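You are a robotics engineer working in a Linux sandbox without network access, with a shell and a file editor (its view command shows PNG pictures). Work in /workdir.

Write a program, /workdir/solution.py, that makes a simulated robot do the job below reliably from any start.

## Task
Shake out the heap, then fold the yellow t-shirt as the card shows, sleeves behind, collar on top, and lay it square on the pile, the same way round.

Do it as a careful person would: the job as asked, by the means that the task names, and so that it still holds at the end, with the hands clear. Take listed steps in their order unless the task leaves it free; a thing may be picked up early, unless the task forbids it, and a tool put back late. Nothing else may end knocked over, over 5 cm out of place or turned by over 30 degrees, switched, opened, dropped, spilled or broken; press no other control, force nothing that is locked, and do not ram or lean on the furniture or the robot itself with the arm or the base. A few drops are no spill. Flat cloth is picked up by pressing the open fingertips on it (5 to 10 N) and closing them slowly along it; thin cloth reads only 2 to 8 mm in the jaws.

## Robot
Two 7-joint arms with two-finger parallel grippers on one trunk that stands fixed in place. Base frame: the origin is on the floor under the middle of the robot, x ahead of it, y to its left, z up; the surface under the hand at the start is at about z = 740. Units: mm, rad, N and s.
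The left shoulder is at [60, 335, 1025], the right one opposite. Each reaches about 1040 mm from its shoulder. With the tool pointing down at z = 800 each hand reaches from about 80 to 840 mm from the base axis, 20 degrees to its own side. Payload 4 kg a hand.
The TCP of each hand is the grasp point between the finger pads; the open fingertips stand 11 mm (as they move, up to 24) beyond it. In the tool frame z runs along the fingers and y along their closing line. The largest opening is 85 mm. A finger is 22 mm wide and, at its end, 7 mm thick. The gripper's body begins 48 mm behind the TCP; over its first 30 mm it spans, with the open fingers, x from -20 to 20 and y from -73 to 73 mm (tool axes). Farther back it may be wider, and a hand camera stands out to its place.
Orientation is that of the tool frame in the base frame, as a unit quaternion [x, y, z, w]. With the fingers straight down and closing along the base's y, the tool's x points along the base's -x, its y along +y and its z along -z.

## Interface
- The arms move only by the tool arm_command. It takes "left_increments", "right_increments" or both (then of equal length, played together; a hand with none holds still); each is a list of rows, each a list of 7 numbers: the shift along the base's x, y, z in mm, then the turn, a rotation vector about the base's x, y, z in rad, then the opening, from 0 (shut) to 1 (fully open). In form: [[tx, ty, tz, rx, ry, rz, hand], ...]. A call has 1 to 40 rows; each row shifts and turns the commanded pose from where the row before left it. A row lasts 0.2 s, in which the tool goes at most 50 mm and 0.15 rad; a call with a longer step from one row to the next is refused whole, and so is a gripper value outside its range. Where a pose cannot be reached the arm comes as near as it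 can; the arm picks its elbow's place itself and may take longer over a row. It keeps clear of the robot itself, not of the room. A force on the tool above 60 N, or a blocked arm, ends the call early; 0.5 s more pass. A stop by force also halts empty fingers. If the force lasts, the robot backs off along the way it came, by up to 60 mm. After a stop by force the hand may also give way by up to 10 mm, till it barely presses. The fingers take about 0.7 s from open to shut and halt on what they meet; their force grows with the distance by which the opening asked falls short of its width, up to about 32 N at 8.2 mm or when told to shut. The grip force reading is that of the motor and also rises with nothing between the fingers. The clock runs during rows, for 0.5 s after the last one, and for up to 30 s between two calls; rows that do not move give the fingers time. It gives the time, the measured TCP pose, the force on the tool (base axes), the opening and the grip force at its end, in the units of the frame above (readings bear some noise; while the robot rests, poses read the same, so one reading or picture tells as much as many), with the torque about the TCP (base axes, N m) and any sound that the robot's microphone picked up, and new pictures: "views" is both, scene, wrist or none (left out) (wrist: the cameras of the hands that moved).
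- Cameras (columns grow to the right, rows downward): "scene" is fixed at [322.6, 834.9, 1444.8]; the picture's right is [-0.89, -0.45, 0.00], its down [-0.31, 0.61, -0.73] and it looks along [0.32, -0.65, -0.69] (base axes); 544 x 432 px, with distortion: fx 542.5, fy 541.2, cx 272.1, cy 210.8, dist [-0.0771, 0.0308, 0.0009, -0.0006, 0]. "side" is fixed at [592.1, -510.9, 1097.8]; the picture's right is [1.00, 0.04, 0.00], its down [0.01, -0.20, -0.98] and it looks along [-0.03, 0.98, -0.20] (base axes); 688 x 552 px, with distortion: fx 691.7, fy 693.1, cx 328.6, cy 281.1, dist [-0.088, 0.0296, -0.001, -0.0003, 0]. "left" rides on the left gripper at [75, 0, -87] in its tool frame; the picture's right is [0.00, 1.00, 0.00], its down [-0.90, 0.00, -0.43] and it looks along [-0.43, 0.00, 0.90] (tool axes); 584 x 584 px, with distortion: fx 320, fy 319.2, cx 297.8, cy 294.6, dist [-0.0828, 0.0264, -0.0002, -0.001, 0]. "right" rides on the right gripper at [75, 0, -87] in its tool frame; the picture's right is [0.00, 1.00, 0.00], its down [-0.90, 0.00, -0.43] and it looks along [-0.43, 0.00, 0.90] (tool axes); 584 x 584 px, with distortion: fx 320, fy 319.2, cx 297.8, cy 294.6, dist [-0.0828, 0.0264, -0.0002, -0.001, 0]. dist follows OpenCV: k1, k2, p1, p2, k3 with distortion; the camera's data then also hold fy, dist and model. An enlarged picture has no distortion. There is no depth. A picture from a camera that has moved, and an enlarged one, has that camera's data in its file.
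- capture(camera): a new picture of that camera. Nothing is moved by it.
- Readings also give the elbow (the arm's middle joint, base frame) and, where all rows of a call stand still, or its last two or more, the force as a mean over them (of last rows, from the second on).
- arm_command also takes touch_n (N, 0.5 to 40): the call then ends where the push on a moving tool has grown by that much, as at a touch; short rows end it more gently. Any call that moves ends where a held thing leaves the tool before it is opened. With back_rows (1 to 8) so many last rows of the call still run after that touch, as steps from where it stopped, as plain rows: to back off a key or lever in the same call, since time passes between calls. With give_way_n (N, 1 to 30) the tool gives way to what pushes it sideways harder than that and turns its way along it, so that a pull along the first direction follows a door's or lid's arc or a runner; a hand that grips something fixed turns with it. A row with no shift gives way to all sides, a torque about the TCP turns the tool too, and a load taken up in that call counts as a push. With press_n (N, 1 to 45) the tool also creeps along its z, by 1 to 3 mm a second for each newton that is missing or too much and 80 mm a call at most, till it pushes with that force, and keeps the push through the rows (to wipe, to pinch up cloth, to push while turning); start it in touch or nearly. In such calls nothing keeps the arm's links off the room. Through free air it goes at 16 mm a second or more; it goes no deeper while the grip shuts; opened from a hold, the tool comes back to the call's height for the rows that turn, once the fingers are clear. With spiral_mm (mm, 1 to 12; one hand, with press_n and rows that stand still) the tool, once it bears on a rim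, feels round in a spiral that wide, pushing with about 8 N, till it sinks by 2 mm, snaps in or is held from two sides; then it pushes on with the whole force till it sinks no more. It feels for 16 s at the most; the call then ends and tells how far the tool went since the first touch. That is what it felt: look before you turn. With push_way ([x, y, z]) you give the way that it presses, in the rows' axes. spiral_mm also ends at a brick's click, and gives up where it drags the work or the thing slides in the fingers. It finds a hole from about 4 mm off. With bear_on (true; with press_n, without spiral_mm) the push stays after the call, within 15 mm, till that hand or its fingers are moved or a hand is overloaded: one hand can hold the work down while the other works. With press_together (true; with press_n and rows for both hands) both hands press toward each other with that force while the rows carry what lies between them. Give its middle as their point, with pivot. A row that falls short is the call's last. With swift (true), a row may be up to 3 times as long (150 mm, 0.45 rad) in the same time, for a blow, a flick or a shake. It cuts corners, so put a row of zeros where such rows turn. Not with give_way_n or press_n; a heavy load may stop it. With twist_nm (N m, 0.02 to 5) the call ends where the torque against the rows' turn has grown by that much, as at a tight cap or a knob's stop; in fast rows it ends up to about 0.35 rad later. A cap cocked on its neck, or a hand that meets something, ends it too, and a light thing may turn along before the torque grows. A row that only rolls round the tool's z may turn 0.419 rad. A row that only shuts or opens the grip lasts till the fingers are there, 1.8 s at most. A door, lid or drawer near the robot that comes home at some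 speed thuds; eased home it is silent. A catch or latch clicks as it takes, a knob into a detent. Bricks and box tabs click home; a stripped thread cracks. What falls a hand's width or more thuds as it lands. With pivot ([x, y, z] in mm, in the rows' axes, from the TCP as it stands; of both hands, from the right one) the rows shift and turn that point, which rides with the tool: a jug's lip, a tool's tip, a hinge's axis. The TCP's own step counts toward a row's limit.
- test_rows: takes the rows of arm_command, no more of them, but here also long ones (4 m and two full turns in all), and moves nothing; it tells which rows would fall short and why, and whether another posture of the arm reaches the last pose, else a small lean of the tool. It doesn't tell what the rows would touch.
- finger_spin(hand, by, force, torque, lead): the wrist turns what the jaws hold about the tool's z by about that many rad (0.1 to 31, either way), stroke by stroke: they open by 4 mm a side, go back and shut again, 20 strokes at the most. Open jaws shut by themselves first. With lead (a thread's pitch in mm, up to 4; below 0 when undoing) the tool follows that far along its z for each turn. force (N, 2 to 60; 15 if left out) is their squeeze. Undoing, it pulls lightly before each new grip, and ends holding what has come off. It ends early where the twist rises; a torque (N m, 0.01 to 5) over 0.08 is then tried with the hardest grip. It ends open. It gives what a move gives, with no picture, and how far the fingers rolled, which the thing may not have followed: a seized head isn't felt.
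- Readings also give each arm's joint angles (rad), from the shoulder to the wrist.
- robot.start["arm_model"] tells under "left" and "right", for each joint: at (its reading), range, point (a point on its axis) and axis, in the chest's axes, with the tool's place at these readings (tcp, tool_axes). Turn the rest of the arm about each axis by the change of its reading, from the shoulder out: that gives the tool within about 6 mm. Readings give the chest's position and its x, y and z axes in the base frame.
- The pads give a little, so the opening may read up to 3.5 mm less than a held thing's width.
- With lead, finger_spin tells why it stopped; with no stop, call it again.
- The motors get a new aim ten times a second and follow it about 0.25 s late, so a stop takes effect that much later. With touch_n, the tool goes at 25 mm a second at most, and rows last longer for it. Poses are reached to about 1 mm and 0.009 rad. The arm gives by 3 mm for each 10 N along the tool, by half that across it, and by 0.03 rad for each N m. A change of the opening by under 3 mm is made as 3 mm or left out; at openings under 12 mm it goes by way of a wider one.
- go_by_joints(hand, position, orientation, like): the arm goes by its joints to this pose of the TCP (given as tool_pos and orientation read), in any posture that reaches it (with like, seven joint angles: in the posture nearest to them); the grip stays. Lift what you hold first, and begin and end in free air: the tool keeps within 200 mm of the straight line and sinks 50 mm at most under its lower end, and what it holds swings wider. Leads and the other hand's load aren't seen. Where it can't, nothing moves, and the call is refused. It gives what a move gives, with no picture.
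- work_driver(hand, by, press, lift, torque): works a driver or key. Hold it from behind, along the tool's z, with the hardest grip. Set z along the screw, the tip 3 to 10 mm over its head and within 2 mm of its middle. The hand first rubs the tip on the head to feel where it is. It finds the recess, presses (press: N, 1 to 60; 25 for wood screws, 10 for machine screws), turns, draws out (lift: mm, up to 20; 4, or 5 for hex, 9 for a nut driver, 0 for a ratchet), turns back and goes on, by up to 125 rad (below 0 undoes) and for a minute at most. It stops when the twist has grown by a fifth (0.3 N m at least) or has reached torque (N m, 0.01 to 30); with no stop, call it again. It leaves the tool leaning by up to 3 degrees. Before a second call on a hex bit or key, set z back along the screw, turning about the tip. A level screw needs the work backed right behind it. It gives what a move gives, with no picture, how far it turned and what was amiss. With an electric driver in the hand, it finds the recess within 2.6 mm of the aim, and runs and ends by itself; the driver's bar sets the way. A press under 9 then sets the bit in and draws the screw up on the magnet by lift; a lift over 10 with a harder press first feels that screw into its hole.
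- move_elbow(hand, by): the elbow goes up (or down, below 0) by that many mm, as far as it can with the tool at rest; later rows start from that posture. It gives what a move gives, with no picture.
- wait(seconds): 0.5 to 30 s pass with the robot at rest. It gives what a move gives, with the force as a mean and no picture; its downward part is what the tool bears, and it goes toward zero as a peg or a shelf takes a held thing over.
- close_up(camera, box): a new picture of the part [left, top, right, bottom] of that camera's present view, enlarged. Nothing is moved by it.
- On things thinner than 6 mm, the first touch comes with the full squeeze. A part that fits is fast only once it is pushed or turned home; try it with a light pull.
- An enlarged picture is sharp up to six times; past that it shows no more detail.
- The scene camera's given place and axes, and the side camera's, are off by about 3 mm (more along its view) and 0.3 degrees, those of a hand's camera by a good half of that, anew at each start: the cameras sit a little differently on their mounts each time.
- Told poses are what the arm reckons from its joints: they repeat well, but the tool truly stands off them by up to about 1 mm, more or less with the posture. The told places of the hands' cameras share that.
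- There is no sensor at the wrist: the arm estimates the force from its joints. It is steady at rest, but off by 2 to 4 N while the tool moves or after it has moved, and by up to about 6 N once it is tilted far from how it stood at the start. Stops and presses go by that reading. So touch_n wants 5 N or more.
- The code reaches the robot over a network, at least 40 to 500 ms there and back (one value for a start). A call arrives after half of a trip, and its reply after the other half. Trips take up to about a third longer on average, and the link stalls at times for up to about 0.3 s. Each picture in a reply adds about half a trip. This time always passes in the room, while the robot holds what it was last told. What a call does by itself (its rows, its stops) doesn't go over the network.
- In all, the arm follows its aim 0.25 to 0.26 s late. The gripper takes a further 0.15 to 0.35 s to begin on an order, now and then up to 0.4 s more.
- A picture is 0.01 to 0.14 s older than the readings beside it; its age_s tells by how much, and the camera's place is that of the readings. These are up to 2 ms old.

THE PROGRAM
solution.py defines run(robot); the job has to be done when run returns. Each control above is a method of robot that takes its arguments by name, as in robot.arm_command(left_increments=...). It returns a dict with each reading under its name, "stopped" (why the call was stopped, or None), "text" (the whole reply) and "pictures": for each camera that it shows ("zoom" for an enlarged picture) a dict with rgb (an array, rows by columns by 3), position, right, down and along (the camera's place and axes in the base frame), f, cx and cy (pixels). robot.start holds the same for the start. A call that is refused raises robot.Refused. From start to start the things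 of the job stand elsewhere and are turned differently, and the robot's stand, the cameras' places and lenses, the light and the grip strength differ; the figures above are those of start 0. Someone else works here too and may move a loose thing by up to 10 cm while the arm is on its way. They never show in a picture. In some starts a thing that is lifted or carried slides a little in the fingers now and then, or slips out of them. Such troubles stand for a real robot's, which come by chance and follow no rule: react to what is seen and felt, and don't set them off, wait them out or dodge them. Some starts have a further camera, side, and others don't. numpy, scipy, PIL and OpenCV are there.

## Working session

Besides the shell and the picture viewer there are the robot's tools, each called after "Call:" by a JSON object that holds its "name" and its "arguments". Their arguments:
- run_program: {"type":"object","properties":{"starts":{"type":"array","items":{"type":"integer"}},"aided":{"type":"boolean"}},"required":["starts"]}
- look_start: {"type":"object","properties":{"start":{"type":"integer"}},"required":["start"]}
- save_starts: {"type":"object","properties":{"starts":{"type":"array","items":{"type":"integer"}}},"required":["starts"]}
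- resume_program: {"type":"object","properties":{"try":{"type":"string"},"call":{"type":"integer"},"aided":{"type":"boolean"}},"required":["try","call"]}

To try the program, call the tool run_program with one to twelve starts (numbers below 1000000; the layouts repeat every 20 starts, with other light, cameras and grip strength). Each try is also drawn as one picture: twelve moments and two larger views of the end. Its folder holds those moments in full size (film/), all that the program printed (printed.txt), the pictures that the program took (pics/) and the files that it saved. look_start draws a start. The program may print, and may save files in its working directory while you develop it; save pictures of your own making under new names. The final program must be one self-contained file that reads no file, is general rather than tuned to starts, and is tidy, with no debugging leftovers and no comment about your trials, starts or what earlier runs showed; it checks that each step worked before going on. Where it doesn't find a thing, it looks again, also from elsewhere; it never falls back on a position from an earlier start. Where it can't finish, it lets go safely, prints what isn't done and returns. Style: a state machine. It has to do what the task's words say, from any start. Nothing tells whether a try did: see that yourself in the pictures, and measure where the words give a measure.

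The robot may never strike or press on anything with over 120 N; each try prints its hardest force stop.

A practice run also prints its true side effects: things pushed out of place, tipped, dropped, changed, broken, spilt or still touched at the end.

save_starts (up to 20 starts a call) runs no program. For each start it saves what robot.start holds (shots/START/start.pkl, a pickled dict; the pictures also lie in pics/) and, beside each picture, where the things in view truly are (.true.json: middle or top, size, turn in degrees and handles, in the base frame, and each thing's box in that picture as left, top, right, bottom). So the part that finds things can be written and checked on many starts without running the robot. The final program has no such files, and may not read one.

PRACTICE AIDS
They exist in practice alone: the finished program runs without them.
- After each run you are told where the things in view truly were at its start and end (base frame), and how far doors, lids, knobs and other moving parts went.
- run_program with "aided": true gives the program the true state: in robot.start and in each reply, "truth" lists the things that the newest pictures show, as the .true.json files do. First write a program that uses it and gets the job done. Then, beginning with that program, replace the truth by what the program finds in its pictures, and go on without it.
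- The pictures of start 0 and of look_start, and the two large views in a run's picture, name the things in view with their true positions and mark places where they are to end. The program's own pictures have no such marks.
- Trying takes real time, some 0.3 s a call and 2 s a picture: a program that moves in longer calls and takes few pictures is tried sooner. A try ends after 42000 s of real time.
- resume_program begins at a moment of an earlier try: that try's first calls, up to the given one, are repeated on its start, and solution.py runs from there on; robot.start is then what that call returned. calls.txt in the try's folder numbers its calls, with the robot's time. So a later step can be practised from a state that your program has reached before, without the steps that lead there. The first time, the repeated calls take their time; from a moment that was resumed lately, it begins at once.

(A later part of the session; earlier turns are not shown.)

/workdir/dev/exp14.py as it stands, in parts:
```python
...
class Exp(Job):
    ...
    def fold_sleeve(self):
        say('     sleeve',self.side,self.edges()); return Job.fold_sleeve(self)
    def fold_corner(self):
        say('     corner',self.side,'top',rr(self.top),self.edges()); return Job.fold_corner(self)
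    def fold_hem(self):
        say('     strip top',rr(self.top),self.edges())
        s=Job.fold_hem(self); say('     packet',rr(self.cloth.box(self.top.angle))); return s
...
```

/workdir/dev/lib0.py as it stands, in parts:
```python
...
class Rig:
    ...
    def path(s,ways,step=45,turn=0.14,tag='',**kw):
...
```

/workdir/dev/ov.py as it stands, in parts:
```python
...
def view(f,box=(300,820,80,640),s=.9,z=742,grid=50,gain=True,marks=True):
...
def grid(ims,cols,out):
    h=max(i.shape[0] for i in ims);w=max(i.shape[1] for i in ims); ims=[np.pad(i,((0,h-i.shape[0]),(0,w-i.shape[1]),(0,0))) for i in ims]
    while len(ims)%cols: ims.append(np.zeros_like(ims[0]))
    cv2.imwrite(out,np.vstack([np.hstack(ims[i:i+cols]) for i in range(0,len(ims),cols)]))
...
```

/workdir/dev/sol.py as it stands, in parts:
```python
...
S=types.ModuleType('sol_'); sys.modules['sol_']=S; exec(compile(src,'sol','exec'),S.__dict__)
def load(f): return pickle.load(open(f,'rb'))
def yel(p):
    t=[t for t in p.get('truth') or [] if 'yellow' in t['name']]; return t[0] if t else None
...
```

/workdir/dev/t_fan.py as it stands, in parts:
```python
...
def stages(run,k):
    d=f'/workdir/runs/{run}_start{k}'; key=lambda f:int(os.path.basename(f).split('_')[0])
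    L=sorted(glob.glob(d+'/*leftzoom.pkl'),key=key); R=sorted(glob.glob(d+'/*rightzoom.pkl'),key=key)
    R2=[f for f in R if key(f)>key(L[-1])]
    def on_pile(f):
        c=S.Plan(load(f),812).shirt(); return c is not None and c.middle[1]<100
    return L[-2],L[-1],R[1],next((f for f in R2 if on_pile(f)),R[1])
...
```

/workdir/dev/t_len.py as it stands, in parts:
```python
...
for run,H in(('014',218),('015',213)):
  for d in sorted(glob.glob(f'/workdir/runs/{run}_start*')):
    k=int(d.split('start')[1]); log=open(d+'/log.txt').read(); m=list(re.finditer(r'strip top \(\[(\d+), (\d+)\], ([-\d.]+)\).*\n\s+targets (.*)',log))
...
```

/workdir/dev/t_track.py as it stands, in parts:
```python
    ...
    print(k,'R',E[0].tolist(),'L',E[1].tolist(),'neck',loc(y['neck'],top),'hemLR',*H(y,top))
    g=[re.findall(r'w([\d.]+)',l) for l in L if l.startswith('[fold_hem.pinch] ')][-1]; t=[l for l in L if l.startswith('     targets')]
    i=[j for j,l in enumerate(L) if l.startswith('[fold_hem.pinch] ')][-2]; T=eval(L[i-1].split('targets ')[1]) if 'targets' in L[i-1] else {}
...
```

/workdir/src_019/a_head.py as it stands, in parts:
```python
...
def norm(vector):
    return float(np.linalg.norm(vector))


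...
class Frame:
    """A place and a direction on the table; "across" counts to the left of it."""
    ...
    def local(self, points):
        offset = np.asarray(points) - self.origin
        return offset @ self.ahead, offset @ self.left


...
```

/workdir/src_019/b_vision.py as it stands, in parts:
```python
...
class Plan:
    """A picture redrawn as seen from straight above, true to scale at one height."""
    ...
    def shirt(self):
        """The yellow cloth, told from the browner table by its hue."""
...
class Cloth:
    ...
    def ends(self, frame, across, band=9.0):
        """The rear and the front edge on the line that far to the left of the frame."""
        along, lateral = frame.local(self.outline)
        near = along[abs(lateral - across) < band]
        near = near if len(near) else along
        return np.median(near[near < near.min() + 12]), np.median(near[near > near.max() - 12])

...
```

```bash
cd /workdir/dev; cat sol.py; cat ov.py | head -40; cat t_side.py | head -40; sed -n 30,66p ../runs/019_start138/log.txt | cut -c1-250
```

```text
import sys,types,pickle,glob,re,numpy as np,cv2
src=''.join(open(f'/workdir/src/{n}.py').read() for n in('a_head','b_vision','c_arms','d_job'))
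S=types.ModuleType('sol_'); sys.modules['sol_']=S; exec(compile(src,'sol','exec'),S.__dict__)
def load(f): return pickle.load(open(f,'rb'))
def yel(p):
    t=[t for t in p.get('truth') or [] if 'yellow' in t['name']]; return t[0] if t else None
def files(run,k,pat): return sorted(glob.glob(f'/workdir/runs/{run}_start{k}/*{pat}.pkl'))
import sys,pickle,numpy as np,cv2,os
def proj(p,X):
    d=X-np.array(p['position']); z=d@np.array(p['along']); u=d@np.array(p['right'])/z; v=d@np.array(p['down'])/z
    k=p.get('dist')
    if k is not None and any(k):
        r=u*u+v*v; s=1+k[0]*r+k[1]*r*r; u,v=u*s+2*k[2]*u*v+k[3]*(r+2*u*u),v*s+k[2]*(r+2*v*v)+2*k[3]*u*v
    return np.stack([p['f']*u+p['cx'],p.get('fy',p['f'])*v+p['cy']],-1)
def ortho(p,x0,x1,y0,y1,s=1.0,z=742):
    xs=x1-np.arange(int((x1-x0)*s))/s; ys=y1-np.arange(int((y1-y0)*s))/s
    X=np.stack([*np.meshgrid(xs,ys,indexing='ij'),np.full((len(xs),len(ys)),z)],-1); m=proj(p,X).astype(np.float32)
    return cv2.remap(np.asarray(p['rgb']).astype(np.uint8),m[...,0],m[...,1],cv2.INTER_CUBIC)
def view(f,box=(300,820,80,640),s=.9,z=742,grid=50,gain=True,marks=True):
    p=pickle.load(open(f,'rb')); x0,x1,y0,y1=box; im=ortho(p,*box,s,z)[...,::-1].copy()
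    if gain: im=np.clip(im*(215/np.percentile(im[...,1:],98)),0,255).astype(np.uint8)
    px=lambda x,y:(int(round((y1-y)*s)),int(round((x1-x)*s)))
    for x in range(-(-x0//grid)*grid,x1,grid):
        cv2.putText(im,str(x),(0,px(x,0)[1]+4),0,.33,(255,255,255),1)
        for y in range(-(-y0//grid)*grid,y1,grid): cv2.drawMarker(im,px(x,y),(255,255,255),cv2.MARKER_CROSS,4)
    for y in range(-(-y0//grid)*grid,y1,grid): cv2.putText(im,str(y),(px(0,y)[0]-10,im.shape[0]-3),0,.33,(255,255,255),1)
    t=[t for t in p.get('truth') or [] if 'yellow' in t['name']]
    lab=f.split('/')[-2].split('start')[1]+' '+os.path.basename(f)[:-4].replace('_zoom','')
    if t and marks:
        t=t[0]; lab+=f" top{t['top_z']:.0f}"
        for c in t['own_corners']+[t['neck']]: cv2.circle(im,px(*c[:2]),2,(0,0,255),-1)
    cv2.putText(im,lab,(30,14),0,.5,(0,0,0),3);cv2.putText(im,lab,(30,14),0,.5,(255,255,255),1)
    return im
def grid(ims,cols,out):
    h=max(i.shape[0] for i in ims);w=max(i.shape[1] for i in ims); ims=[np.pad(i,((0,h-i.shape[0]),(0,w-i.shape[1]),(0,0))) for i in ims]
    while len(ims)%cols: ims.append(np.zeros_like(ims[0]))
    cv2.imwrite(out,np.vstack([np.hstack(ims[i:i+cols]) for i in range(0,len(ims),cols)]))
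if __name__=='__main__':
    a=sys.argv; run,ks,names,out,cols=a[1:6]; box=tuple(map(int,a[6].split(','))) if len(a)>6 else (300,820,80,640); s=float(a[7]) if len(a)>7 else .9; z=float(a[8]) if len(a)>8 else 742
    fs=[f'/workdir/runs/{run}_start{k}/{n}.pkl' for k in ks.split(',') for n in names.split(',')]
    grid([view(f,box,s,z) for f in fs if os.path.exists(f)],int(cols),out)
from sol import *
for run,ks in (('006',[14,9,1,2,12,8,4,7,6]),('009',[14,0,9,16,3,7,4])):
  for k in ks:
    L=open(f'/workdir/runs/{run}_start{k}/log.txt').read().split('\n')
    fs=files(run,k,'fold_sides_leftzoom')
    if not fs: continue
    prev=[f for f in files(run,k,'assess_leftzoom') if f<fs[0]][-1]
    ii=[i for i,l in enumerate(L) if l.startswith('     side ')]
    for n,(i,f) in enumerate(zip(ii,fs)):
        m=re.search(r'side (-?1) ([\d.]+) top \(\[(\d+), (\d+)\], (-?[\d.]+)\)',L[i]); side=int(m[1]); hw=float(m[2]); top=S.Frame(np.array([float(m[3]),float(m[4])]),float(m[5]))
        tips=[(l.split(']')[0],np.array(eval(re.search(r'l:(\[.*?\])',l)[1])),re.search(r' w([\d.]+)',l)[1]) for l in L[i+1:i+12] if l.startswith('[fold_sides.fold_s')]
        p=[t for t in tips if t[0].endswith('pinch')][-1]; g=[t for t in tips if t[0].endswith(('fold_side','fold_sleeve'))]
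        if not g: continue
        g=g[0]; a,b=yel(load(prev)),yel(load(f)); n0=top.local(np.array(a['neck'][:2]))[1]; n1=top.local(np.array(b['neck'][:2]))[1]
        c=S.Plan(load(f),745).shirt(); e=c.sides(top,[50.,90.,130.,170.,210.])[:,(side+1)//2]
        pa,pc=top.local(p[1][:2]); ga,gc=top.local(g[1][:2])
        print(run,f'{k:2d} side{side:2d} hw{hw:4.0f} pinch {pa:4.0f},{side*(pc-n0):4.0f} w{p[2]} goal {ga:4.0f},{side*(gc-n0):4.0f} mid {side*((pc+gc)/2-n0):4.0f} neck0 {side*n0:4.0f} slide {-side*(n1-n0):4.0f} edge(abs)',np.round(side*(e-n0)).astype(int),'edge(rel)',np.round(side*(e-n1)).astype(int))
        prev=f
     ! off right 13 0.02 [470, -150, 1020, 30, 4, 2] [0.934, 0.333, 0.742, 1.588, -0.258, 1.246, 0.367]
     truth 04_assess_leftzoom {'corners': [[707, 280, 742], [730, 585, 750], [343, 571, 761], [395, 250, 742]], 'top_z': 784.0, 'own_corners': [[395, 250, 742], [707, 280, 742], [717, 577, 755], [364, 564, 761]], 'lies_open': 0.63, 'neck': [543, 438,
     neckline 0.19 -84
     assess SPREAD hem ([557, 255], -84.0) face_up True top None
     targets {'left': [405, 253, 740, 141, 0, 0], 'right': [704, 282, 740, 51, 21, 26]}
[spread.pinch] #28 t=56 real=1265 l:[405,252,745] F[1,0,0] w28.2 g0 J[0.3,0.6,0.0,2.2,-0.1,0.4,-2.6] r:[705,280,749] F[-1,0,6] w28.2 g0 J[0.8,1.3,0.4,0.6,-0.7,0.7,0.4]
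[spread.pinch] #29 t=59 real=1337 l:[407,253,744] F[2,2,7] w1.9 g22 J[0.3,0.6,0.1,2.2,-0.1,0.4,-2.6] r:[703,283,749] F[-1,4,8] w1.9 g22 J[0.8,1.3,0.4,0.6,-0.7,0.7,0.4]
[spread] #30 t=64 real=1492 l:[477,517,1215] F[1,1,-2] w1.9 g22 J[-0.4,0.4,0.0,0.8,0.0,2.0,-1.1] r:[480,219,1212] F[0,1,-1] w1.9 g22 J[1.2,0.6,0.9,0.7,-0.7,1.5,-2.2]
[spread.shake_between] #31 t=67 real=1561 l:[477,518,1215] F[2,1,-1] w1.9 g22 J[-0.4,0.4,-0.0,0.8,0.0,1.9,-1.2] r:[480,218,1212] F[0,-1,0] w1.9 g22 J[1.2,0.6,0.9,0.7,-0.7,1.5,-2.2]
[spread] #32 t=71 real=1685 l:[708,473,749] F[-1,0,1] w1.9 g22 J[-0.3,0.9,-0.1,1.4,-0.1,0.5,-1.2] r:[701,174,745] F[-3,2,4] w1.9 g22 J[0.8,1.3,0.8,0.6,-0.8,1.1,-2.0]
[spread.let_go] #33 t=75 real=1776 l:[738,472,847] F[1,1,-2] w28.2 g0 J[-0.3,0.8,-0.0,1.3,-0.1,0.7,-1.2] r:[730,173,844] F[0,0,-2] w28.2 g0 J[0.8,1.2,0.8,0.6,-0.9,1.1,-2.0]
[assess.look] #34 t=78 real=1797 l:[489,390,1196] F[-1,1,-1] w85.1 g0 J[-0.4,0.2,-0.4,1.1,0.1,1.7,0.1] r:[469,-155,1012] F[1,4,-2] w85.1 g0 J[0.7,0.3,0.4,1.6,-0.1,1.2,0.3]
     truth 05_assess_leftzoom {'corners': [[738, 476, 749], [387, 545, 745], [345, 154, 745], [718, 181, 746]], 'top_z': 776.0, 'own_corners': [[728, 479, 754], [716, 191, 746], [397, 145, 754], [407, 521, 765]], 'lies_open': 0.91, 'neck': [325, 349,
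     neckline 0.23 177
     assess FOLD_SLEEVE hem ([736, 330], -3.5) face_up False top ([301, 342], -1.6)
     sleeve -1 [[0, -202, -224, -201, -163, -163, -163, -160, -158, -156, -155], [0, 181, 208, 197, 178, 164, 162, 161, 159, 157, 158]]
     targets {'left': [395, 126, 740, -2, 0, 0]}
[fold_sleeve.pinch] #38 t=85 real=1841 l:[392,126,745] F[1,0,2] w32.0 g1 J[0.3,0.7,-0.3,2.0,0.5,0.5,-1.0]
[fold_sleeve.pinch] #39 t=87 real=1932 l:[393,126,745] F[2,2,7] w2.9 g22 J[0.3,0.7,-0.3,2.0,0.5,0.5,-1.0]
[fold_sleeve] #40 t=90 real=2030 l:[389,349,777] F[0,2,-1] w2.9 g22 J[-0.4,0.5,-0.4,2.2,0.5,0.5,-0.4]
[fold_sleeve.let_go] #41 t=93 real=2085 l:[389,349,877] F[1,0,-1] w31.7 g0 J[-0.5,0.3,-0.6,2.1,0.2,0.8,-0.2]
[fold_sleeve.look] #42 t=95 real=2094 l:[490,391,1197] F[1,0,-2] w85.1 g0 J[-0.6,0.3,-0.6,1.1,0.1,1.7,0.0] r:[469,-154,1011] F[1,3,-2] w85.1 g0 J[0.7,0.3,0.4,1.6,-0.1,1.2,0.3]
     truth 06_fold_sleeve_leftzoom {'corners': [[734, 471, 746], [382, 539, 745], [312, 243, 732], [704, 205, 747]], 'top_z': 776.0, 'own_corners': [[726, 474, 754], [699, 227, 750], [391, 363, 752], [402, 515, 764]], 'lies_open': 0.72, 'neck': [327,
     sleeve 1 [[-98, -105, -105, -104, -102, -101, -108, -116, -122, -126, -92], [-82, 179, 200, 189, 168, 159, 157, 156, 154, 153, 154]]
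     targets {'left': [396, 531, 740, -2, 0, 0]}
[fold_sleeve.pinch] #46 t=100 real=2137 l:[394,532,747] F[1,1,3] w32.6 g0 J[-0.8,0.7,-0.3,2.0,0.4,0.5,0.2]
[fold_sleeve.pinch] #47 t=103 real=2227 l:[395,532,748] F[2,-1,6] w2.6 g22 J[-0.8,0.7,-0.3,2.0,0.4,0.5,0.2]
[fold_sleeve] #48 t=106 real=2384 l:[378,325,777] F[1,2,0] w1.9 g22 J[-0.2,0.5,-0.3,2.2,0.4,0.4,-0.3]
[fold_sleeve.let_go] #49 t=108 real=2464 l:[378,325,877] F[0,0,-1] w32.0 g0 J[-0.4,0.3,-0.5,2.1,0.2,0.8,-0.2]
[fold_sleeve.look] #50 t=110 real=2473 l:[490,389,1197] F[0,-1,-2] w85.1 g0 J[-0.5,0.2,-0.5,1.1,0.1,1.7,0.1] r:[470,-154,1011] F[0,2,-2] w85.1 g0 J[0.7,0.3,0.4,1.6,-0.1,1.2,0.3]
     truth 07_fold_sleeve_leftzoom {'corners': [[730, 427, 757], [332, 434, 750], [308, 251, 731], [704, 206, 747]], 'top_z': 778.0, 'own_corners': [[721, 404, 745], [699, 228, 750], [392, 361, 750], [397, 330, 769]], 'lies_open': 0.54, 'neck': [330,
     corner -1 top ([301, 340], -1.6) [[-90, -97, -99, -99, -100, -98, -106, -113, -119, -124, -88], [-60, 100, 99, 97, 98, 99, 101, 103, 102, 101, 101]]
     targets {'left': [710, 210, 740, -2, 28, -1]}
[fold_corner.pinch] #54 t=116 real=2512 l:[709,210,750] F[-1,0,-2] w28.2 g0 J[0.2,0.9,-0.0,1.6,0.6,0.2,-0.7]
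[fold_corner.pinch] #55 t=118 real=2601 l:[711,210,749] F[0,2,6] w3.2 g22 J[0.2,0.9,-0.0,1.6,0.6,0.2,-0.8]
[fold_corner] #56 t=121 real=2683 l:[709,279,752] F[-2,-2,6] w2.9 g22 J[-0.8,1.4,-1.2,1.4,0.8,0.6,0.6]
[fold_corner.let_go] #57 t=124 real=2806 l:[708,306,848] F[0,1,-3] w28.2 g0 J[-0.8,1.3,-1.3,1.4,0.7,0.8,0.6]
```

```bash
cd /workdir/dev; cat > t_side2.py <<'EOF'
from sol import *
import os
rows=[]
for d in sorted(glob.glob('/workdir/runs/01[4-9]_start*')+glob.glob('/workdir/runs/02*_start*')):
    f=d+'/log.txt'
    if not os.path.exists(f): continue
    L=open(f).read().split('\n'); top=None; ev=[]
    for i,l in enumerate(L):
        m=re.search(r'assess FOLD_SLEEVE.* top \(\[(-?\d+), (-?\d+)\], (-?[\d.]+)\)',l)
        if m: top=S.Frame(np.array([float(m[1]),float(m[2])]),float(m[3])); ev=[]
        m=re.match(r'     (sleeve|corner|strip) ?(-?1)? .*?(\[\[.*\]\])',l)
        if m and top is not None:
            e=dict(kind=m[1],side=int(m[2] or 0),E=np.array(eval(m[3])),top=top)
            if m[1]=='sleeve':
                p=[x for x in L[i:i+14] if x.startswith('[fold_sleeve.pinch]')]; g=[x for x in L[i:i+14] if x.startswith('[fold_sleeve]')]
                if len(p)>1 and g:
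                    e['p']=top.local(np.array(eval(re.search(r'l:(\[.*?\])',p[1])[1]))[:2]); e['g']=top.local(np.array(eval(re.search(r'l:(\[.*?\])',g[0])[1]))[:2]); e['w']=float(re.search(r' w([\d.]+)',p[1])[1])
            ev.append(e)
    if len(ev)<3 or [(e['kind'],e['side']) for e in ev[:2]]!=[('sleeve',-1),('sleeve',1)] or 'p' not in ev[0] or 'p' not in ev[1] or ev[2]['kind']=='sleeve': continue
    a,b,c=ev[:3]; st=slice(2,4)
    slide=np.mean(b['E'][1,4:6]-a['E'][1,4:6]); f1=-np.mean(b['E'][0,st]); W=np.mean(c['E'][1,st]-c['E'][0,st])
    d1,g1=-a['p'][1],-a['g'][1]; d2,g2=b['p'][1],b['g'][1]
    f2=W-f1
    r=dict(n=d.split('/')[-1],oh=347-top.origin[0],d1=d1,a1=a['p'][0],m1=(d1+g1)/2,f1=f1,slide=slide,d2=d2,a2=b['p'][0],m2=(d2+g2)/2,f2=f2,W=W,w1=a['w'],w2=b['w'],b1=-np.mean(a['E'][0,5:7]),b2=np.mean(b['E'][1,5:7]))
    rows.append(r)
    print(f"{r['n']:13s} oh{r['oh']:4.0f} | pinch {r['a1']:4.0f},{d1:4.0f} body{r['b1']:4.0f} w{r['w1']:.1f} mid{r['m1']:4.0f} f{f1:4.0f} err{f1-r['m1']:4.0f} slide{slide:4.0f} | pinch {r['a2']:4.0f},{d2:4.0f} body{r['b2']:4.0f} w{r['w2']:.1f} mid{r['m2']:4.0f} f{f2:4.0f} err{f2-r['m2']:4.0f} | W{W:4.0f}")
R={k:np.array([r[k] for r in rows]) for k in rows[0] if k!='n'}
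print(len(rows),'W',R['W'].mean(),R['W'].std())
for s in '12':
    y=R['f'+s]-R['m'+s]; print('err',s,y.mean(),y.std())
    for X in ([R['d'+s]-R['b'+s]],[R['a'+s]],[R['oh']],[R['d'+s]-R['b'+s],R['oh']],[R['d'+s]-R['b'+s],R['a'+s],R['oh'],R['b'+s],R['m'+s]]):
        A=np.column_stack(X+[np.ones(len(y))]); k=np.linalg.lstsq(A,y,rcond=None)[0]; print('   ',k.round(2),(y-A@k).std().round(1))
print(np.corrcoef(R['f1']-R['m1'],R['f2']-R['m2'])[0,1])
EOF
python3 t_side2.py
```

```text
014_start80   oh  40 | pinch   90, 203 body 164 w3.2 mid  99 f  83 err -16 slide  -2 | pinch  127, 183 body 162 w3.5 mid  93 f  74 err -19 | W 156
014_start81   oh   9 | pinch  136, 220 body 160 w3.2 mid 100 f  90 err -10 slide  -7 | pinch   82, 171 body 156 w3.2 mid  92 f  92 err  -1 | W 181
014_start82   oh  -7 | pinch   76, 193 body 160 w3.2 mid  99 f  86 err -13 slide  -8 | pinch   95, 211 body 160 w3.6 mid  92 f  83 err  -9 | W 169
014_start84   oh  59 | pinch   86, 194 body 164 w3.6 mid 100 f  88 err -11 slide  -6 | pinch  104, 218 body 158 w3.2 mid  93 f  82 err -11 | W 170
014_start85   oh  -3 | pinch  110, 242 body 162 w2.4 mid  99 f  91 err  -8 slide  -8 | pinch  117, 210 body 155 w2.4 mid  92 f  82 err -10 | W 174
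014_start87   oh  25 | pinch  114, 196 body 162 w3.5 mid  99 f  82 err -18 slide  -2 | pinch  121, 220 body 160 w3.2 mid  93 f  84 err  -9 | W 166
014_start88   oh   4 | pinch  112, 239 body 162 w2.5 mid  98 f  93 err  -5 slide  -1 | pinch  118, 226 body 162 w3.6 mid  93 f  84 err  -9 | W 177
014_start89   oh  41 | pinch  100, 236 body 158 w2.3 mid  98 f  98 err   0 slide  -4 | pinch   80, 180 body 157 w4.2 mid  92 f  87 err  -5 | W 186
014_start91   oh  40 | pinch  105, 238 body 162 w2.2 mid  99 f  92 err  -7 slide  -6 | pinch   88, 200 body 157 w4.1 mid  93 f  86 err  -7 | W 178
014_start92   oh  13 | pinch   82, 197 body 162 w2.5 mid  99 f  87 err -12 slide  -4 | pinch  125, 218 body 160 w2.5 mid  92 f  90 err  -2 | W 177
014_start98   oh  46 | pinch   81, 205 body 162 w2.8 mid  99 f  92 err  -7 slide -23 | pinch  110, 226 body 158 w2.3 mid  93 f  92 err  -1 | W 184
014_start99   oh  89 | pinch  113, 187 body 162 w2.3 mid  99 f 100 err   1 slide  -6 | pinch  114, 181 body 156 w3.2 mid  93 f  86 err  -7 | W 186
015_start100  oh  46 | pinch  105, 237 body 164 w2.3 mid 106 f  98 err  -8 slide  -4 | pinch  112, 227 body 161 w2.7 mid  90 f  80 err -10 | W 178
015_start102  oh  -1 | pinch  112, 236 body 160 w2.3 mid 106 f  95 err -11 slide  -6 | pinch  109, 227 body 160 w2.3 mid  93 f  82 err -11 | W 177
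015_start103  oh  45 | pinch  109, 205 body 162 w5.1 mid 107 f  92 err -15 slide   0 | pinch   95, 216 body 164 w2.5 mid  96 f  93 err  -3 | W 185
015_start104  oh  71 | pinch  107, 224 body 161 w2.3 mid 105 f 100 err  -5 slide   0 | pinch  110, 219 body 161 w3.9 mid  87 f  79 err  -8 | W 179
015_start106  oh  15 | pinch  102, 240 body 161 w2.0 mid 106 f 102 err  -4 slide  -2 | pinch   63, 176 body 158 w3.2 mid  88 f  78 err -10 | W 180
015_start107  oh  12 | pinch  115, 235 body 162 w1.9 mid 106 f 100 err  -6 slide  -2 | pinch  117, 223 body 160 w3.5 mid  87 f  80 err  -7 | W 180
015_start113  oh  41 | pinch  100, 238 body 162 w2.0 mid 105 f 102 err  -4 slide  -3 | pinch  101, 168 body 158 w3.5 mid  87 f  80 err  -7 | W 182
015_start114  oh  21 | pinch  107, 240 body 163 w2.1 mid 107 f 100 err  -7 slide  -2 | pinch  112, 225 body 161 w2.9 mid  87 f  82 err  -5 | W 182
015_start115  oh  36 | pinch  109, 239 body 164 w2.4 mid 106 f  96 err -10 slide  -1 | pinch  114, 224 body 162 w4.1 mid  92 f  76 err -16 | W 172
015_start116  oh  29 | pinch  100, 236 body 161 w2.4 mid 105 f 100 err  -4 slide  -6 | pinch  119, 224 body 157 w2.8 mid  86 f  76 err  -9 | W 177
015_start117  oh  43 | pinch  103, 240 body 162 w2.3 mid 105 f 101 err  -4 slide -24 | pinch  111, 214 body 158 w2.8 mid  86 f  79 err  -7 | W 180
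016_start120  oh  38 | pinch   83, 202 body 164 w2.0 mid 102 f  96 err  -7 slide  -6 | pinch  120, 217 body 159 w2.4 mid  92 f  80 err -12 | W 176
016_start121  oh  32 | pinch  125, 224 body 163 w4.4 mid 101 f  97 err  -4 slide  -4 | pinch  125, 191 body 159 w2.2 mid  89 f  86 err  -3 | W 184
016_start122  oh  -8 | pinch  113, 236 body 161 w2.4 mid 103 f  93 err -10 slide  -4 | pinch  117, 218 body 160 w3.5 mid  94 f  82 err -11 | W 176
016_start123  oh  35 | pinch  112, 221 body 163 w4.3 mid 103 f  86 err -17 slide  -4 | pinch  113, 224 body 161 w2.9 mid 100 f  98 err  -2 | W 184
016_start124  oh  85 | pinch  117, 233 body 162 w2.7 mid 102 f  92 err -10 slide  -2 | pinch  112, 229 body 159 w2.4 mid  97 f  88 err  -9 | W 180
016_start125  oh -12 | pinch   95, 239 body 163 w2.1 mid 102 f  98 err  -4 slide  -5 | pinch   91, 202 body 159 w3.7 mid  88 f  80 err  -9 | W 178
016_start126  oh  10 | pinch  104, 241 body 162 w2.1 mid 102 f 100 err  -3 slide  -3 | pinch   74, 188 body 159 w2.3 mid  88 f  82 err  -6 | W 182
016_start127  oh  14 | pinch  111, 219 body 163 w3.1 mid 103 f  90 err -14 slide  -1 | pinch  118, 223 body 162 w2.8 mid 100 f  94 err  -6 | W 184
016_start128  oh  -5 | pinch   79, 205 body 162 w3.7 mid 103 f  88 err -15 slide  -6 | pinch  112, 219 body 160 w2.2 mid  99 f  98 err  -1 | W 186
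016_start129  oh  18 | pinch  110, 238 body 162 w2.0 mid 102 f  97 err  -5 slide  -4 | pinch  106, 196 body 158 w3.1 mid  89 f  78 err -11 | W 175
016_start130  oh  28 | pinch  104, 240 body 162 w2.3 mid 101 f  92 err -10 slide  -5 | pinch   78, 191 body 158 w2.3 mid  94 f  91 err  -3 | W 182
016_start131  oh  47 | pinch  105, 239 body 161 w2.4 mid 102 f  94 err  -9 slide  -3 | pinch   85, 192 body 158 w3.2 mid  93 f  90 err  -3 | W 183
017_start10   oh  33 | pinch  103, 239 body 162 w2.0 mid 102 f  96 err  -6 slide  -1 | pinch   98, 214 body 160 w2.4 mid  91 f  91 err   0 | W 187
017_start11   oh  21 | pinch  103, 233 body 160 w2.4 mid 102 f  92 err -10 slide  -1 | pinch  107, 229 body 158 w1.9 mid  96 f  94 err  -2 | W 186
017_start8    oh   3 | pinch  115, 242 body 164 w2.5 mid 103 f  93 err -10 slide  -4 | pinch  115, 221 body 161 w3.1 mid  94 f  86 err  -8 | W 179
019_start121  oh  31 | pinch  126, 226 body 164 w3.3 mid 103 f 102 err  -1 slide  -6 | pinch   93, 210 body 158 w3.3 mid  88 f  82 err  -6 | W 183
019_start122  oh -14 | pinch   71, 194 body 160 w2.7 mid 103 f  92 err -11 slide  -4 | pinch  113, 220 body 162 w3.5 mid  95 f  84 err -11 | W 176
019_start123  oh  40 | pinch  110, 206 body 164 w3.6 mid 103 f  88 err -15 slide  -3 | pinch   74, 176 body 162 w3.6 mid 100 f 100 err  -0 | W 187
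019_start124  oh  85 | pinch  112, 230 body 161 w2.4 mid 102 f  96 err  -6 slide  -2 | pinch  110, 228 body 160 w2.4 mid  93 f  84 err  -9 | W 180
019_start131  oh  35 | pinch  110, 240 body 161 w2.4 mid 102 f  96 err  -6 slide  -6 | pinch   73, 174 body 156 w3.2 mid  91 f  92 err   1 | W 188
019_start133  oh  58 | pinch  107, 231 body 162 w2.5 mid 101 f  96 err  -5 slide  -5 | pinch   73, 176 body 158 w4.0 mid  93 f  88 err  -5 | W 184
019_start134  oh  31 | pinch  101, 237 body 163 w1.9 mid 102 f  96 err  -6 slide  -1 | pinch  103, 193 body 163 w4.2 mid  92 f  76 err -16 | W 172
019_start136  oh   9 | pinch  107, 238 body 161 w2.9 mid 102 f  90 err -11 slide  -4 | pinch   74, 191 body 156 w2.0 mid  98 f  98 err  -1 | W 188
019_start138  oh  46 | pinch   98, 213 body 163 w2.9 mid 102 f 104 err   3 slide  -8 | pinch   89, 193 body 158 w2.6 mid  89 f  92 err   4 | W 197
019_start139  oh  98 | pinch  139, 211 body 162 w4.1 mid 101 f  89 err -12 slide -10 | pinch  110, 171 body 153 w3.5 mid 103 f 103 err  -0 | W 192
019_start140  oh  43 | pinch   94, 220 body 162 w3.1 mid 103 f  90 err -12 slide  -0 | pinch  110, 216 body 162 w5.6 mid  97 f  84 err -13 | W 175
019_start148  oh  -7 | pinch   94, 217 body 163 w2.8 mid 102 f  92 err -11 slide  -1 | pinch  116, 227 body 166 w2.4 mid  96 f  94 err  -2 | W 186
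50 W 180.09 6.7532880880353385
err 1 -8.230225289417032 4.598014788731886
    [  0.1  -14.73] 4.3
    [  0.04 -12.09] 4.6
    [ 0.03 -9.22] 4.5
    [  0.12   0.04 -16.78] 4.1
    [ 0.15 -0.06  0.06  0.06 -0.32 10.07] 4.0
err 2 -6.536368949797052 4.775207161249183
    [-0.06 -3.95] 4.7
    [-0.11  4.76] 4.4
    [ 0.01 -6.9 ] 4.8
    [-0.05  0.01 -4.17] 4.7
    [ 3.000e-02 -1.100e-01 -0.000e+00 -5.700e-01  3.100e-01  6.554e+01] 4.1
0.07042718024944251
```

```bash
cd /workdir/dev; cat > t_st.py <<'EOF'
from sol import *
run=sys.argv[1]
for d in sorted(glob.glob(f'/workdir/runs/{run}_start*')):
    L=open(d+'/log.txt').read().split('\n'); st={}
    for l in L:
        m=re.match(r'     stage (\w+) (.*)',l)
        if m: st[m[1]]=eval(m[2])
    if 'laid' not in st: continue
    tr=[eval(l[l.index('{'):]) for l in L if l.startswith('     truth') and 'inspect' in l]
    pile=[l for l in L if l.startswith('     pile')][-1]; fin=[l for l in L if l.startswith('     final')][-1]; pk=[l for l in L if l.startswith('     packet')][-1]
    print(d.split('start')[1],pk.strip(),fin.strip(),'drawn' if 'drawn' in st else '')
    for n in('pinched','hanging','far','laid'):
        s=st[n]
        if 'neck' not in s: print('   ',n,'-'); continue
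        l,r=np.array(s['left'][:3]),np.array(s['right'][:3]); mid=(l+r)/2; e=(l-r)/np.linalg.norm(l-r)
        def f(p):
            v=np.array(p)-mid; a=v@e; return f"({np.linalg.norm(v-a*e):4.0f},{a:4.0f})"
        c=np.array(s['own_corners']); print(f'    {n:8s} neck',f(s['neck']),'hem',f(c[0]),f(c[1]),'hem mid - neck',round((c[:2].mean(0)-s['neck'])@e),' dz',round(l[2]-r[2]))
EOF
python3 t_st.py 019
```

```text
121 packet ([427, 504], -18.1, 214, 192) final ([504, -8], 13.7, 225, 187) [-1. -2.] 2.9 drawn
    pinched  neck ( 166,   4) hem ( 166,   3) ( 163, -37) hem mid - neck -21  dz -1
    hanging  neck ( 193,   3) hem ( 170, -10) ( 174, -40) hem mid - neck -28  dz 6
    far      neck ( 196,   5) hem ( 172,  -5) ( 178, -40) hem mid - neck -27  dz 5
    laid     neck ( 174,   9) hem ( 153,  12) ( 155, -52) hem mid - neck -30  dz 3
122 packet ([479, 379], -15.6, 219, 180) final ([617, 1], 12.3, 227, 182) [4. 2.] 2.4 
    pinched  neck ( 164,   6) hem ( 179,  20) ( 162, -19) hem mid - neck -6  dz -2
    hanging  neck ( 188,  16) hem ( 174,  14) ( 166, -17) hem mid - neck -17  dz -3
    far      neck ( 188,  12) hem ( 177,  17) ( 167, -17) hem mid - neck -12  dz -4
    laid     neck ( 173,  21) hem ( 159,  28) ( 152, -24) hem mid - neck -19  dz 3
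123 packet ([428, 470], -9.3, 214, 197) final ([611, -12], -15.0, 221, 191) [-2. -7.] 1.8 
    pinched  neck ( 162,  -4) hem ( 174,  37) ( 171, -43) hem mid - neck 1  dz -2
    hanging  neck ( 187,   0) hem ( 177,  40) ( 179, -42) hem mid - neck -1  dz -1
    far      neck ( 188,   2) hem ( 178,  32) ( 180, -41) hem mid - neck -6  dz -2
    laid     neck ( 166,  -6) hem ( 155,  45) ( 161, -56) hem mid - neck 0  dz 2
124 packet ([419, 363], -4.7, 215, 193) final ([522, -6], -4.1, 214, 184) [-12.  -0.] 3.0 drawn
    pinched  neck ( 148,  20) hem ( 167,  25) ( 164, -38) hem mid - neck -27  dz -1
    hanging  neck ( 176,  15) hem ( 180,  16) ( 167, -38) hem mid - neck -27  dz 6
    far      neck ( 176,  15) hem ( 178,  12) ( 168, -38) hem mid - neck -28  dz 7
    laid     neck ( 156,  19) hem ( 162,  24) ( 145, -46) hem mid - neck -30  dz 4
133 packet ([435, 369], -7.2, 223, 189) final ([522, -4], 13.6, 217, 187) [-4. -2.] -1.9 drawn
    pinched  neck ( 160,   7) hem ( 174,  21) ( 173, -45) hem mid - neck -19  dz 0
    hanging  neck ( 187,  -4) hem ( 182,  12) ( 187, -48) hem mid - neck -14  dz 1
    far      neck ( 188,  -5) hem ( 183,  12) ( 187, -48) hem mid - neck -13  dz 3
    laid     neck ( 166,  -7) hem ( 157,  20) ( 159, -70) hem mid - neck -18  dz 0
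134 packet ([436, 329], -6.4, 216, 177) final ([573, -11], -19.9, 224, 174) [-2. -4.] 0.6 
    pinched  neck ( 156,  22) hem ( 170,  15) ( 173, -18) hem mid - neck -23  dz -1
    hanging  neck ( 179,  19) hem ( 170,   7) ( 171, -15) hem mid - neck -23  dz -2
    far      neck ( 177,  21) hem ( 172,   9) ( 173, -17) hem mid - neck -25  dz -3
    laid     neck ( 165,  26) hem ( 156,  15) ( 154, -31) hem mid - neck -34  dz 3
136 packet ([453, 389], -13.2, 213, 192) final ([596, -5], -9.5, 235, 185) [ 3. -6.] -1.1 
    pinched  neck ( 170,  -5) hem ( 154,  17) ( 121, -23) hem mid - neck 1  dz -2
    hanging  neck ( 197,   1) hem ( 164,  21) ( 144, -19) hem mid - neck 0  dz -5
    far      neck ( 198,   3) hem ( 164,  21) ( 145, -20) hem mid - neck -3  dz -6
    laid     neck ( 180,  -0) hem ( 141,  24) ( 123, -15) hem mid - neck 5  dz 2
138 packet ([444, 344], -5.5, 217, 216) final ([613, -18], 3.9, 243, 204) [ 7. -5.] -3.2 drawn
    pinched  neck ( 181,  28) hem ( 151,  68) ( 116, -19) hem mid - neck -4  dz 0
    hanging  neck ( 207,  30) hem ( 176,  53) ( 139, -36) hem mid - neck -21  dz -8
    far      neck ( 207,  32) hem ( 176,  54) ( 141, -31) hem mid - neck -20  dz -9
    laid     neck ( 193,  34) hem ( 155,  69) ( 120, -53) hem mid - neck -25  dz 5
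139 packet ([434, 387], -5.5, 217, 211) final ([548, -4], -4.8, 228, 205) [-2.  0.] 1.7 drawn
    pinched  neck ( 172,  -1) hem ( 176,  38) ( 151, -19) hem mid - neck 10  dz -1
    hanging  neck ( 201,  -0) hem ( 188,  44) ( 163, -13) hem mid - neck 16  dz 0
    far      neck ( 201,  -1) hem ( 188,  41) ( 164, -16) hem mid - neck 13  dz 2
    laid     neck ( 178,   1) hem ( 154,  57) ( 134, -15) hem mid - neck 20  dz 4
140 packet ([430, 362], -9.0, 215, 179) final ([500, -45], -7.3, 223, 175) [ -7. -13.] -5.0 drawn
    pinched  neck ( 159,   5) hem ( 177,  20) ( 151, -12) hem mid - neck -1  dz 0
    hanging  neck ( 188,  -2) hem ( 180,   9) ( 158, -19) hem mid - neck -3  dz 1
    far      neck ( 188,  -1) hem ( 182,  14) ( 158, -18) hem mid - neck -1  dz -1
    laid     neck ( 170,  -5) hem ( 149,  10) ( 142, -33) hem mid - neck -6  dz 5
148 packet ([483, 414], -16.9, 221, 192) final ([579, 7], -8.9, 228, 193) [4. 3.] -0.0 
    pinched  neck ( 171,   9) hem ( 178,  22) ( 165, -27) hem mid - neck -12  dz -2
    hanging  neck ( 198,   1) hem ( 183,  40) ( 172, -28) hem mid - neck 5  dz -1
    far      neck ( 199,   8) hem ( 183,  35) ( 173, -28) hem mid - neck -4  dz -3
    laid     neck ( 184,   6) hem ( 164,  54) ( 154, -42) hem mid - neck 0  dz 5
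```

```bash
cd /workdir/dev; python3 - <<'EOF'
from sol import *
import ov
ims=[]
for k,n,T in ((131,'09_fold_corner_leftzoom',[(712,379),(723,269)]),(131,'10_look_leftzoom',[(712,381),(723,271)]),(133,'09_fold_corner_leftzoom',[(708,386),(689,278)]),(133,'10_look_leftzoom',[(699,387),(681,278)])):
    box=(620,790,220,440); s=2.2
    im=ov.view(f'/workdir/runs/019_start{k}/{n}.pkl',box,s,745,marks=False)
    for x,y in T:
        c=(int((box[3]-y)*s),int((box[1]-x)*s)); 
        for dx in(-18,18): cv2.line(im,(c[0]-int(11*s),c[1]+int(dx*s)),(c[0]+int(11*s),c[1]+int(dx*s)),(0,0,255),2)
    ims.append(im)
ov.grid(ims,4,'../out/a.png')
EOF
```

```text
(no output)
```

View /workdir/out/a.png

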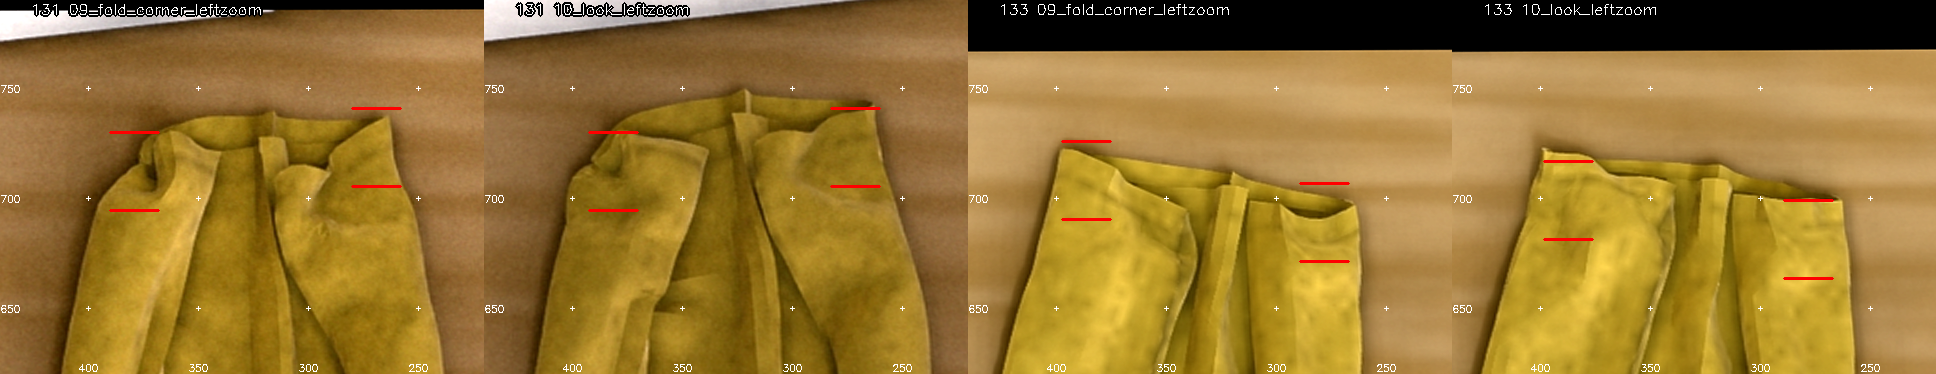

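```bash
cd /workdir/dev; cat > t_len2.py <<'EOF'
from sol import *
import os
for run in sys.argv[1].split(','):
  for d in sorted(glob.glob(f'/workdir/runs/{run}_start*')):
    L=open(d+'/log.txt').read().split('\n')
    ii=[i for i,l in enumerate(L) if l.startswith('     strip top')]; jj=[i for i,l in enumerate(L) if l.startswith('     packet')]; fin=[l for l in L if l.startswith('     final')]
    if not ii or not jj or not fin: continue
    i,j=ii[-1],jj[-1]; m=re.search(r'\(\[(-?\d+), (-?\d+)\], (-?[\d.]+)\)',L[i]); top=S.Frame(np.array([float(m[1]),float(m[2])]),float(m[3]))
    al=lambda p:top.local(np.array(p[:2],float))[0]
    key=lambda f:int(os.path.basename(f).split('_')[0]); Z=sorted(glob.glob(d+'/*leftzoom.pkl'),key=key); a,b=load(Z[-2]),load(Z[-1])
    ca,cb=S.Plan(a,742).shirt(),S.Plan(b,754).shirt(); hem=ca.ends(top,0,60)[1]; fold=cb.ends(top,0,50)[1]
    def hands(pre):
        l=[x for x in L[i:j] if x.startswith(pre)]
        return None if not l else [al(eval(re.search(h+r':(\[.*?\])',l[-1])[1])) for h in 'lr']
    p,dr,la=hands('[fold_hem.pinch]'),hands('[fold_hem.draw'),hands('[fold_hem]'); draw=np.mean(dr)-np.mean(p) if dr else 0
    ta,tb=yel(a),yel(b); F=eval(fin[-1][11:fin[-1].index(')')+1])
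    s=f"{run} {d.split('start')[1]:3s} hem {hem:4.0f} pinch {p[0]-hem:4.0f},{p[1]-hem:4.0f} draw {draw:3.0f} land {np.mean(la)-draw-hem:5.0f} fold {fold-draw-hem:5.0f} seen-end {cb.ends(top,0,60)[0]-fold:5.0f} final {F[2]}"
    if ta: s+=f" | neck0 {al(ta['neck'])-hem:5.0f} neck1 {al(tb['neck'])-draw-hem:5.0f} z{tb['neck'][2]:.0f} front {fold-al(tb['neck']):4.0f} hemc {fold-al(tb['own_corners'][0]):4.0f} {fold-al(tb['own_corners'][1]):4.0f}"
    print(s)
EOF
python3 t_len2.py 016,019
```

```text
016 120 hem  444 pinch  -11, -14 draw   0 land  -405 fold  -224 seen-end  -206 final 228
016 121 hem  428 pinch   -7, -12 draw   0 land  -401 fold  -220 seen-end  -202 final 228
016 122 hem  449 pinch  -12, -18 draw   0 land  -407 fold  -223 seen-end  -214 final 223
016 123 hem  453 pinch  -13, -18 draw   0 land  -407 fold  -226 seen-end  -219 final 220
016 124 hem  452 pinch  -15, -20 draw   0 land  -409 fold  -236 seen-end  -164 final 219
016 125 hem  445 pinch  -15, -13 draw   0 land  -406 fold  -217 seen-end  -208 final 227
016 126 hem  441 pinch  -14, -15 draw   0 land  -404 fold  -221 seen-end  -216 final 221
016 127 hem  450 pinch  -14, -20 draw   0 land  -407 fold  -223 seen-end  -208 final 222
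016 128 hem  436 pinch  -17,  -9 draw   0 land  -404 fold  -221 seen-end  -214 final 220
016 129 hem  428 pinch  -13, -14 draw   0 land  -404 fold  -218 seen-end  -204 final 218
016 130 hem  440 pinch  -13, -12 draw   0 land  -406 fold  -226 seen-end  -210 final 223
016 131 hem  421 pinch   -8, -19 draw   0 land  -405 fold  -217 seen-end  -198 final 225
019 121 hem  428 pinch  -10, -12 draw  15 land  -402 fold  -219 seen-end  -205 final 225 | neck0  -416 neck1  -420 z741 front  201 hemc  205  202
019 122 hem  445 pinch  -12, -14 draw   0 land  -404 fold  -217 seen-end  -214 final 227 | neck0  -429 neck1  -417 z742 front  200 hemc  216  200
019 123 hem  442 pinch   -9,  -8 draw   0 land  -400 fold  -214 seen-end  -206 final 221 | neck0  -417 neck1  -410 z742 front  196 hemc  210  202
019 124 hem  455 pinch  -12, -18 draw  36 land  -405 fold  -228 seen-end  -211 final 214 | neck0  -390 neck1  -412 z740 front  184 hemc  192  204
019 133 hem  430 pinch  -21, -29 draw  48 land  -395 fold  -221 seen-end  -215 final 217 | neck0  -393 neck1  -417 z742 front  197 hemc  213  216
019 134 hem  454 pinch  -10, -18 draw   0 land  -406 fold  -227 seen-end  -209 final 224 | neck0  -429 neck1  -416 z742 front  189 hemc  204  205
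019 136 hem  436 pinch  -14, -13 draw   0 land  -404 fold  -216 seen-end  -204 final 235 | neck0  -430 neck1  -421 z742 front  205 hemc  194  159
019 138 hem  428 pinch   -8, -13 draw  31 land  -401 fold  -209 seen-end  -208 final 243 | neck0  -402 neck1  -422 z743 front  214 hemc  188  151
019 139 hem  422 pinch  -14,  -7 draw  83 land  -401 fold  -212 seen-end  -210 final 228 | neck0  -331 neck1  -418 z739 front  206 hemc  217  190
019 140 hem  445 pinch  -14, -15 draw  14 land  -406 fold  -226 seen-end  -210 final 223 | neck0  -419 neck1  -419 z742 front  193 hemc  211  184
019 148 hem  458 pinch  -10, -16 draw   0 land  -405 fold  -218 seen-end  -212 final 228 | neck0  -432 neck1  -420 z742 front  202 hemc  214  195
```

```bash
cd /workdir/dev; cat > t_corner.py <<'EOF'
from sol import *
for run in sys.argv[1].split(','):
  for d in sorted(glob.glob(f'/workdir/runs/{run}_start*')):
    L=open(d+'/log.txt').read().split('\n'); ev=[]
    for i,l in enumerate(L):
        m=re.match(r'     (corner|strip) ?(-?1)? top \(\[(-?\d+), (-?\d+)\], (-?[\d.]+)\) (\[\[.*\]\])',l)
        if m:
            top=S.Frame(np.array([float(m[3]),float(m[4])]),float(m[5])); e=dict(kind=m[1],side=int(m[2] or 0),E=np.array(eval(m[6])),top=top)
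            if m[1]=='corner':
                p=[x for x in L[i:i+9] if x.startswith('[fold_corner.pinch]')]; g=[x for x in L[i:i+9] if x.startswith('[fold_corner]')]
                if len(p)>1 and g: e['p']=top.local(np.array(eval(re.search(r'l:(\[.*?\])',p[1])[1]))[:2]); e['g']=top.local(np.array(eval(re.search(r'l:(\[.*?\])',g[0])[1]))[:2])
            ev.append(e)
    st=[e for e in ev if e['kind']=='strip']
    if not st: continue
    s=f"{run} {d.split('start')[1]:3s} W{np.mean(np.ptp(st[0]['E'][:,2:5],axis=0)):4.0f}"
    for side in(-1,1):
        c=[e for e in ev[:ev.index(st[0])] if e['side']==side and 'p' in e] if ev[0] is not st[0] and False else [e for e in ev if e['kind']=='corner' and e['side']==side and 'p' in e]
        s+=' | '+(f"pinch {c[0]['p'][0]:3.0f},{side*c[0]['p'][1]:4.0f} goal{side*c[0]['g'][1]:4.0f}" if c else ' '*23)+' -> '+' '.join(f'{side*v:3d}' for v in st[0]['E'][max(side,0),6:])
    print(s)
EOF
python3 t_corner.py 016,017,019; grep -h -E "^\[fold_hem.pinch\]" ../runs/01[5679]_start*/log.txt | grep -o -E " w[0-9]\.[0-9]" | sort | uniq -c | awk '{printf "%s:%s ",$2,$1}'
```

```text
016 120 W 175 | pinch 386, 152 goal  30 ->  85  84  81  78  76 | pinch 387, 126 goal  33 ->  86  85  85  84  79
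016 121 W 184 | pinch 394, 128 goal  37 ->  90  86  80  73  62 |                         ->  90  89  88  86  85
016 122 W 177 | pinch 391, 134 goal  28 ->  89  92  94  96  94 | pinch 366, 168 goal  27 ->  88  85  84  79  75
016 123 W 184 | pinch 370, 149 goal  36 ->  85  83  84  85  82 | pinch 390, 148 goal  38 ->  88  87  85  84  76
016 124 W 178 | pinch 390, 141 goal  34 ->  88  86  85  85  82 | pinch 382, 140 goal  32 ->  87  85  83  75  66
016 125 W 179 | pinch 366, 129 goal  29 ->  88  87  85  80  79 | pinch 367, 143 goal  28 ->  87  88  86  81  76
016 126 W 180 | pinch 396, 129 goal  35 ->  86  84  82  79  79 | pinch 369, 144 goal  32 ->  89  88  85  78  69
016 127 W 182 | pinch 385, 147 goal  36 ->  91  94  97  97  96 | pinch 386, 154 goal  33 ->  91  90  90  87  79
016 128 W 188 | pinch 386, 153 goal  40 ->  93  91  88  82  77 | pinch 430, 110 goal  60 ->  95  90  83  73  61
016 129 W 175 | pinch 392, 124 goal  34 ->  89  91  92  86  86 | pinch 345, 155 goal  27 ->  86  83  75  72  68
016 130 W 183 | pinch 386, 136 goal  33 ->  90  90  91  87  85 | pinch 373, 147 goal  33 ->  89  87  85  84  81
016 131 W 184 | pinch 400, 137 goal  34 ->  93  93  90  86  45 | pinch 375, 158 goal  36 ->  86  82  82  77  70
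017 10  W 188 | pinch 391, 141 goal  39 ->  95  94  90  86  76 | pinch 378, 156 goal  40 ->  92  90  87  81  76
017 11  W 185 | pinch 367, 152 goal  35 ->  85  81  77  72  66 | pinch 430,  91 goal  77 ->  91  89  86  79  63
017 12  W 179 | pinch 377, 156 goal 115 ->  91  85  75  63  50 | pinch 434,  86 goal  76 ->  93  92  90  84  70
017 8   W 178 | pinch 393, 141 goal  32 ->  87  87  89  88  85 | pinch 386, 140 goal  31 ->  87  85  83  79  76
019 121 W 183 | pinch 393, 123 goal  32 ->  89  92  91  86  81 | pinch 351, 168 goal  35 ->  86  83  80  76  70
019 122 W 177 | pinch 396, 135 goal  13 ->  88  87  86  84  82 | pinch 360, 168 goal  26 ->  88  87  86  85  78
019 123 W 187 | pinch 373, 161 goal  25 ->  91  89  87  84  82 | pinch 426, 116 goal  51 ->  93  92  91  87  79
019 124 W 182 | pinch 391, 136 goal  18 ->  94  96  95  93  91 | pinch 373, 166 goal  30 ->  89  88  88  84  79
019 131 W 190 | pinch 410, 118 goal  38 ->  90  89  85  78  67 | pinch 422, 104 goal  66 ->  93  87  79  71  46
019 133 W 183 | pinch 409, 108 goal  45 ->  86  83  83  78  72 | pinch 384, 129 goal  35 ->  87  84  79  71  67
019 134 W 172 | pinch 382, 135 goal  10 ->  87  89  88  89  85 | pinch 382, 144 goal  21 ->  86  85  83  81  74
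019 136 W 188 | pinch 396, 140 goal  22 ->  89  88  84  75  67 | pinch 390, 147 goal  37 ->  91  89  86  82  75
019 138 W 198 | pinch 413, 119 goal  50 ->  94  87  81  70  55 |                         -> 103 105 105 104 103
019 139 W 193 | pinch 385, 143 goal  31 ->  88  79  68  62  53 | pinch 392, 135 goal  43 -> 100 100  99  93  89
019 140 W 170 | pinch 394, 136 goal  13 ->  80  80  81  81  77 | pinch 384, 143 goal  22 ->  82  80  76  70  58
019 148 W 183 | pinch 393, 148 goal  22 ->  83  81  82  83  81 | pinch 384, 148 goal  33 ->  88  87  85  83  80
w0.0:2 w0.8:1 w1.1:2 w1.2:1 w1.6:2 w1.7:1 w1.9:3 w2.0:5 w2.1:1 w2.2:1 w2.3:8 w2.4:2 w2.5:2 w2.6:1 w2.7:3 w2.8:8 w2.9:4 w3.0:3 w3.1:3 w3.2:6 w3.5:5 w3.6:7 w3.7:4 w3.9:2 w4.0:1 w4.1:1 w4.2:1 w4.3:1 w4.4:1 w4.5:1 w4.8:2 w7.5:1 
```

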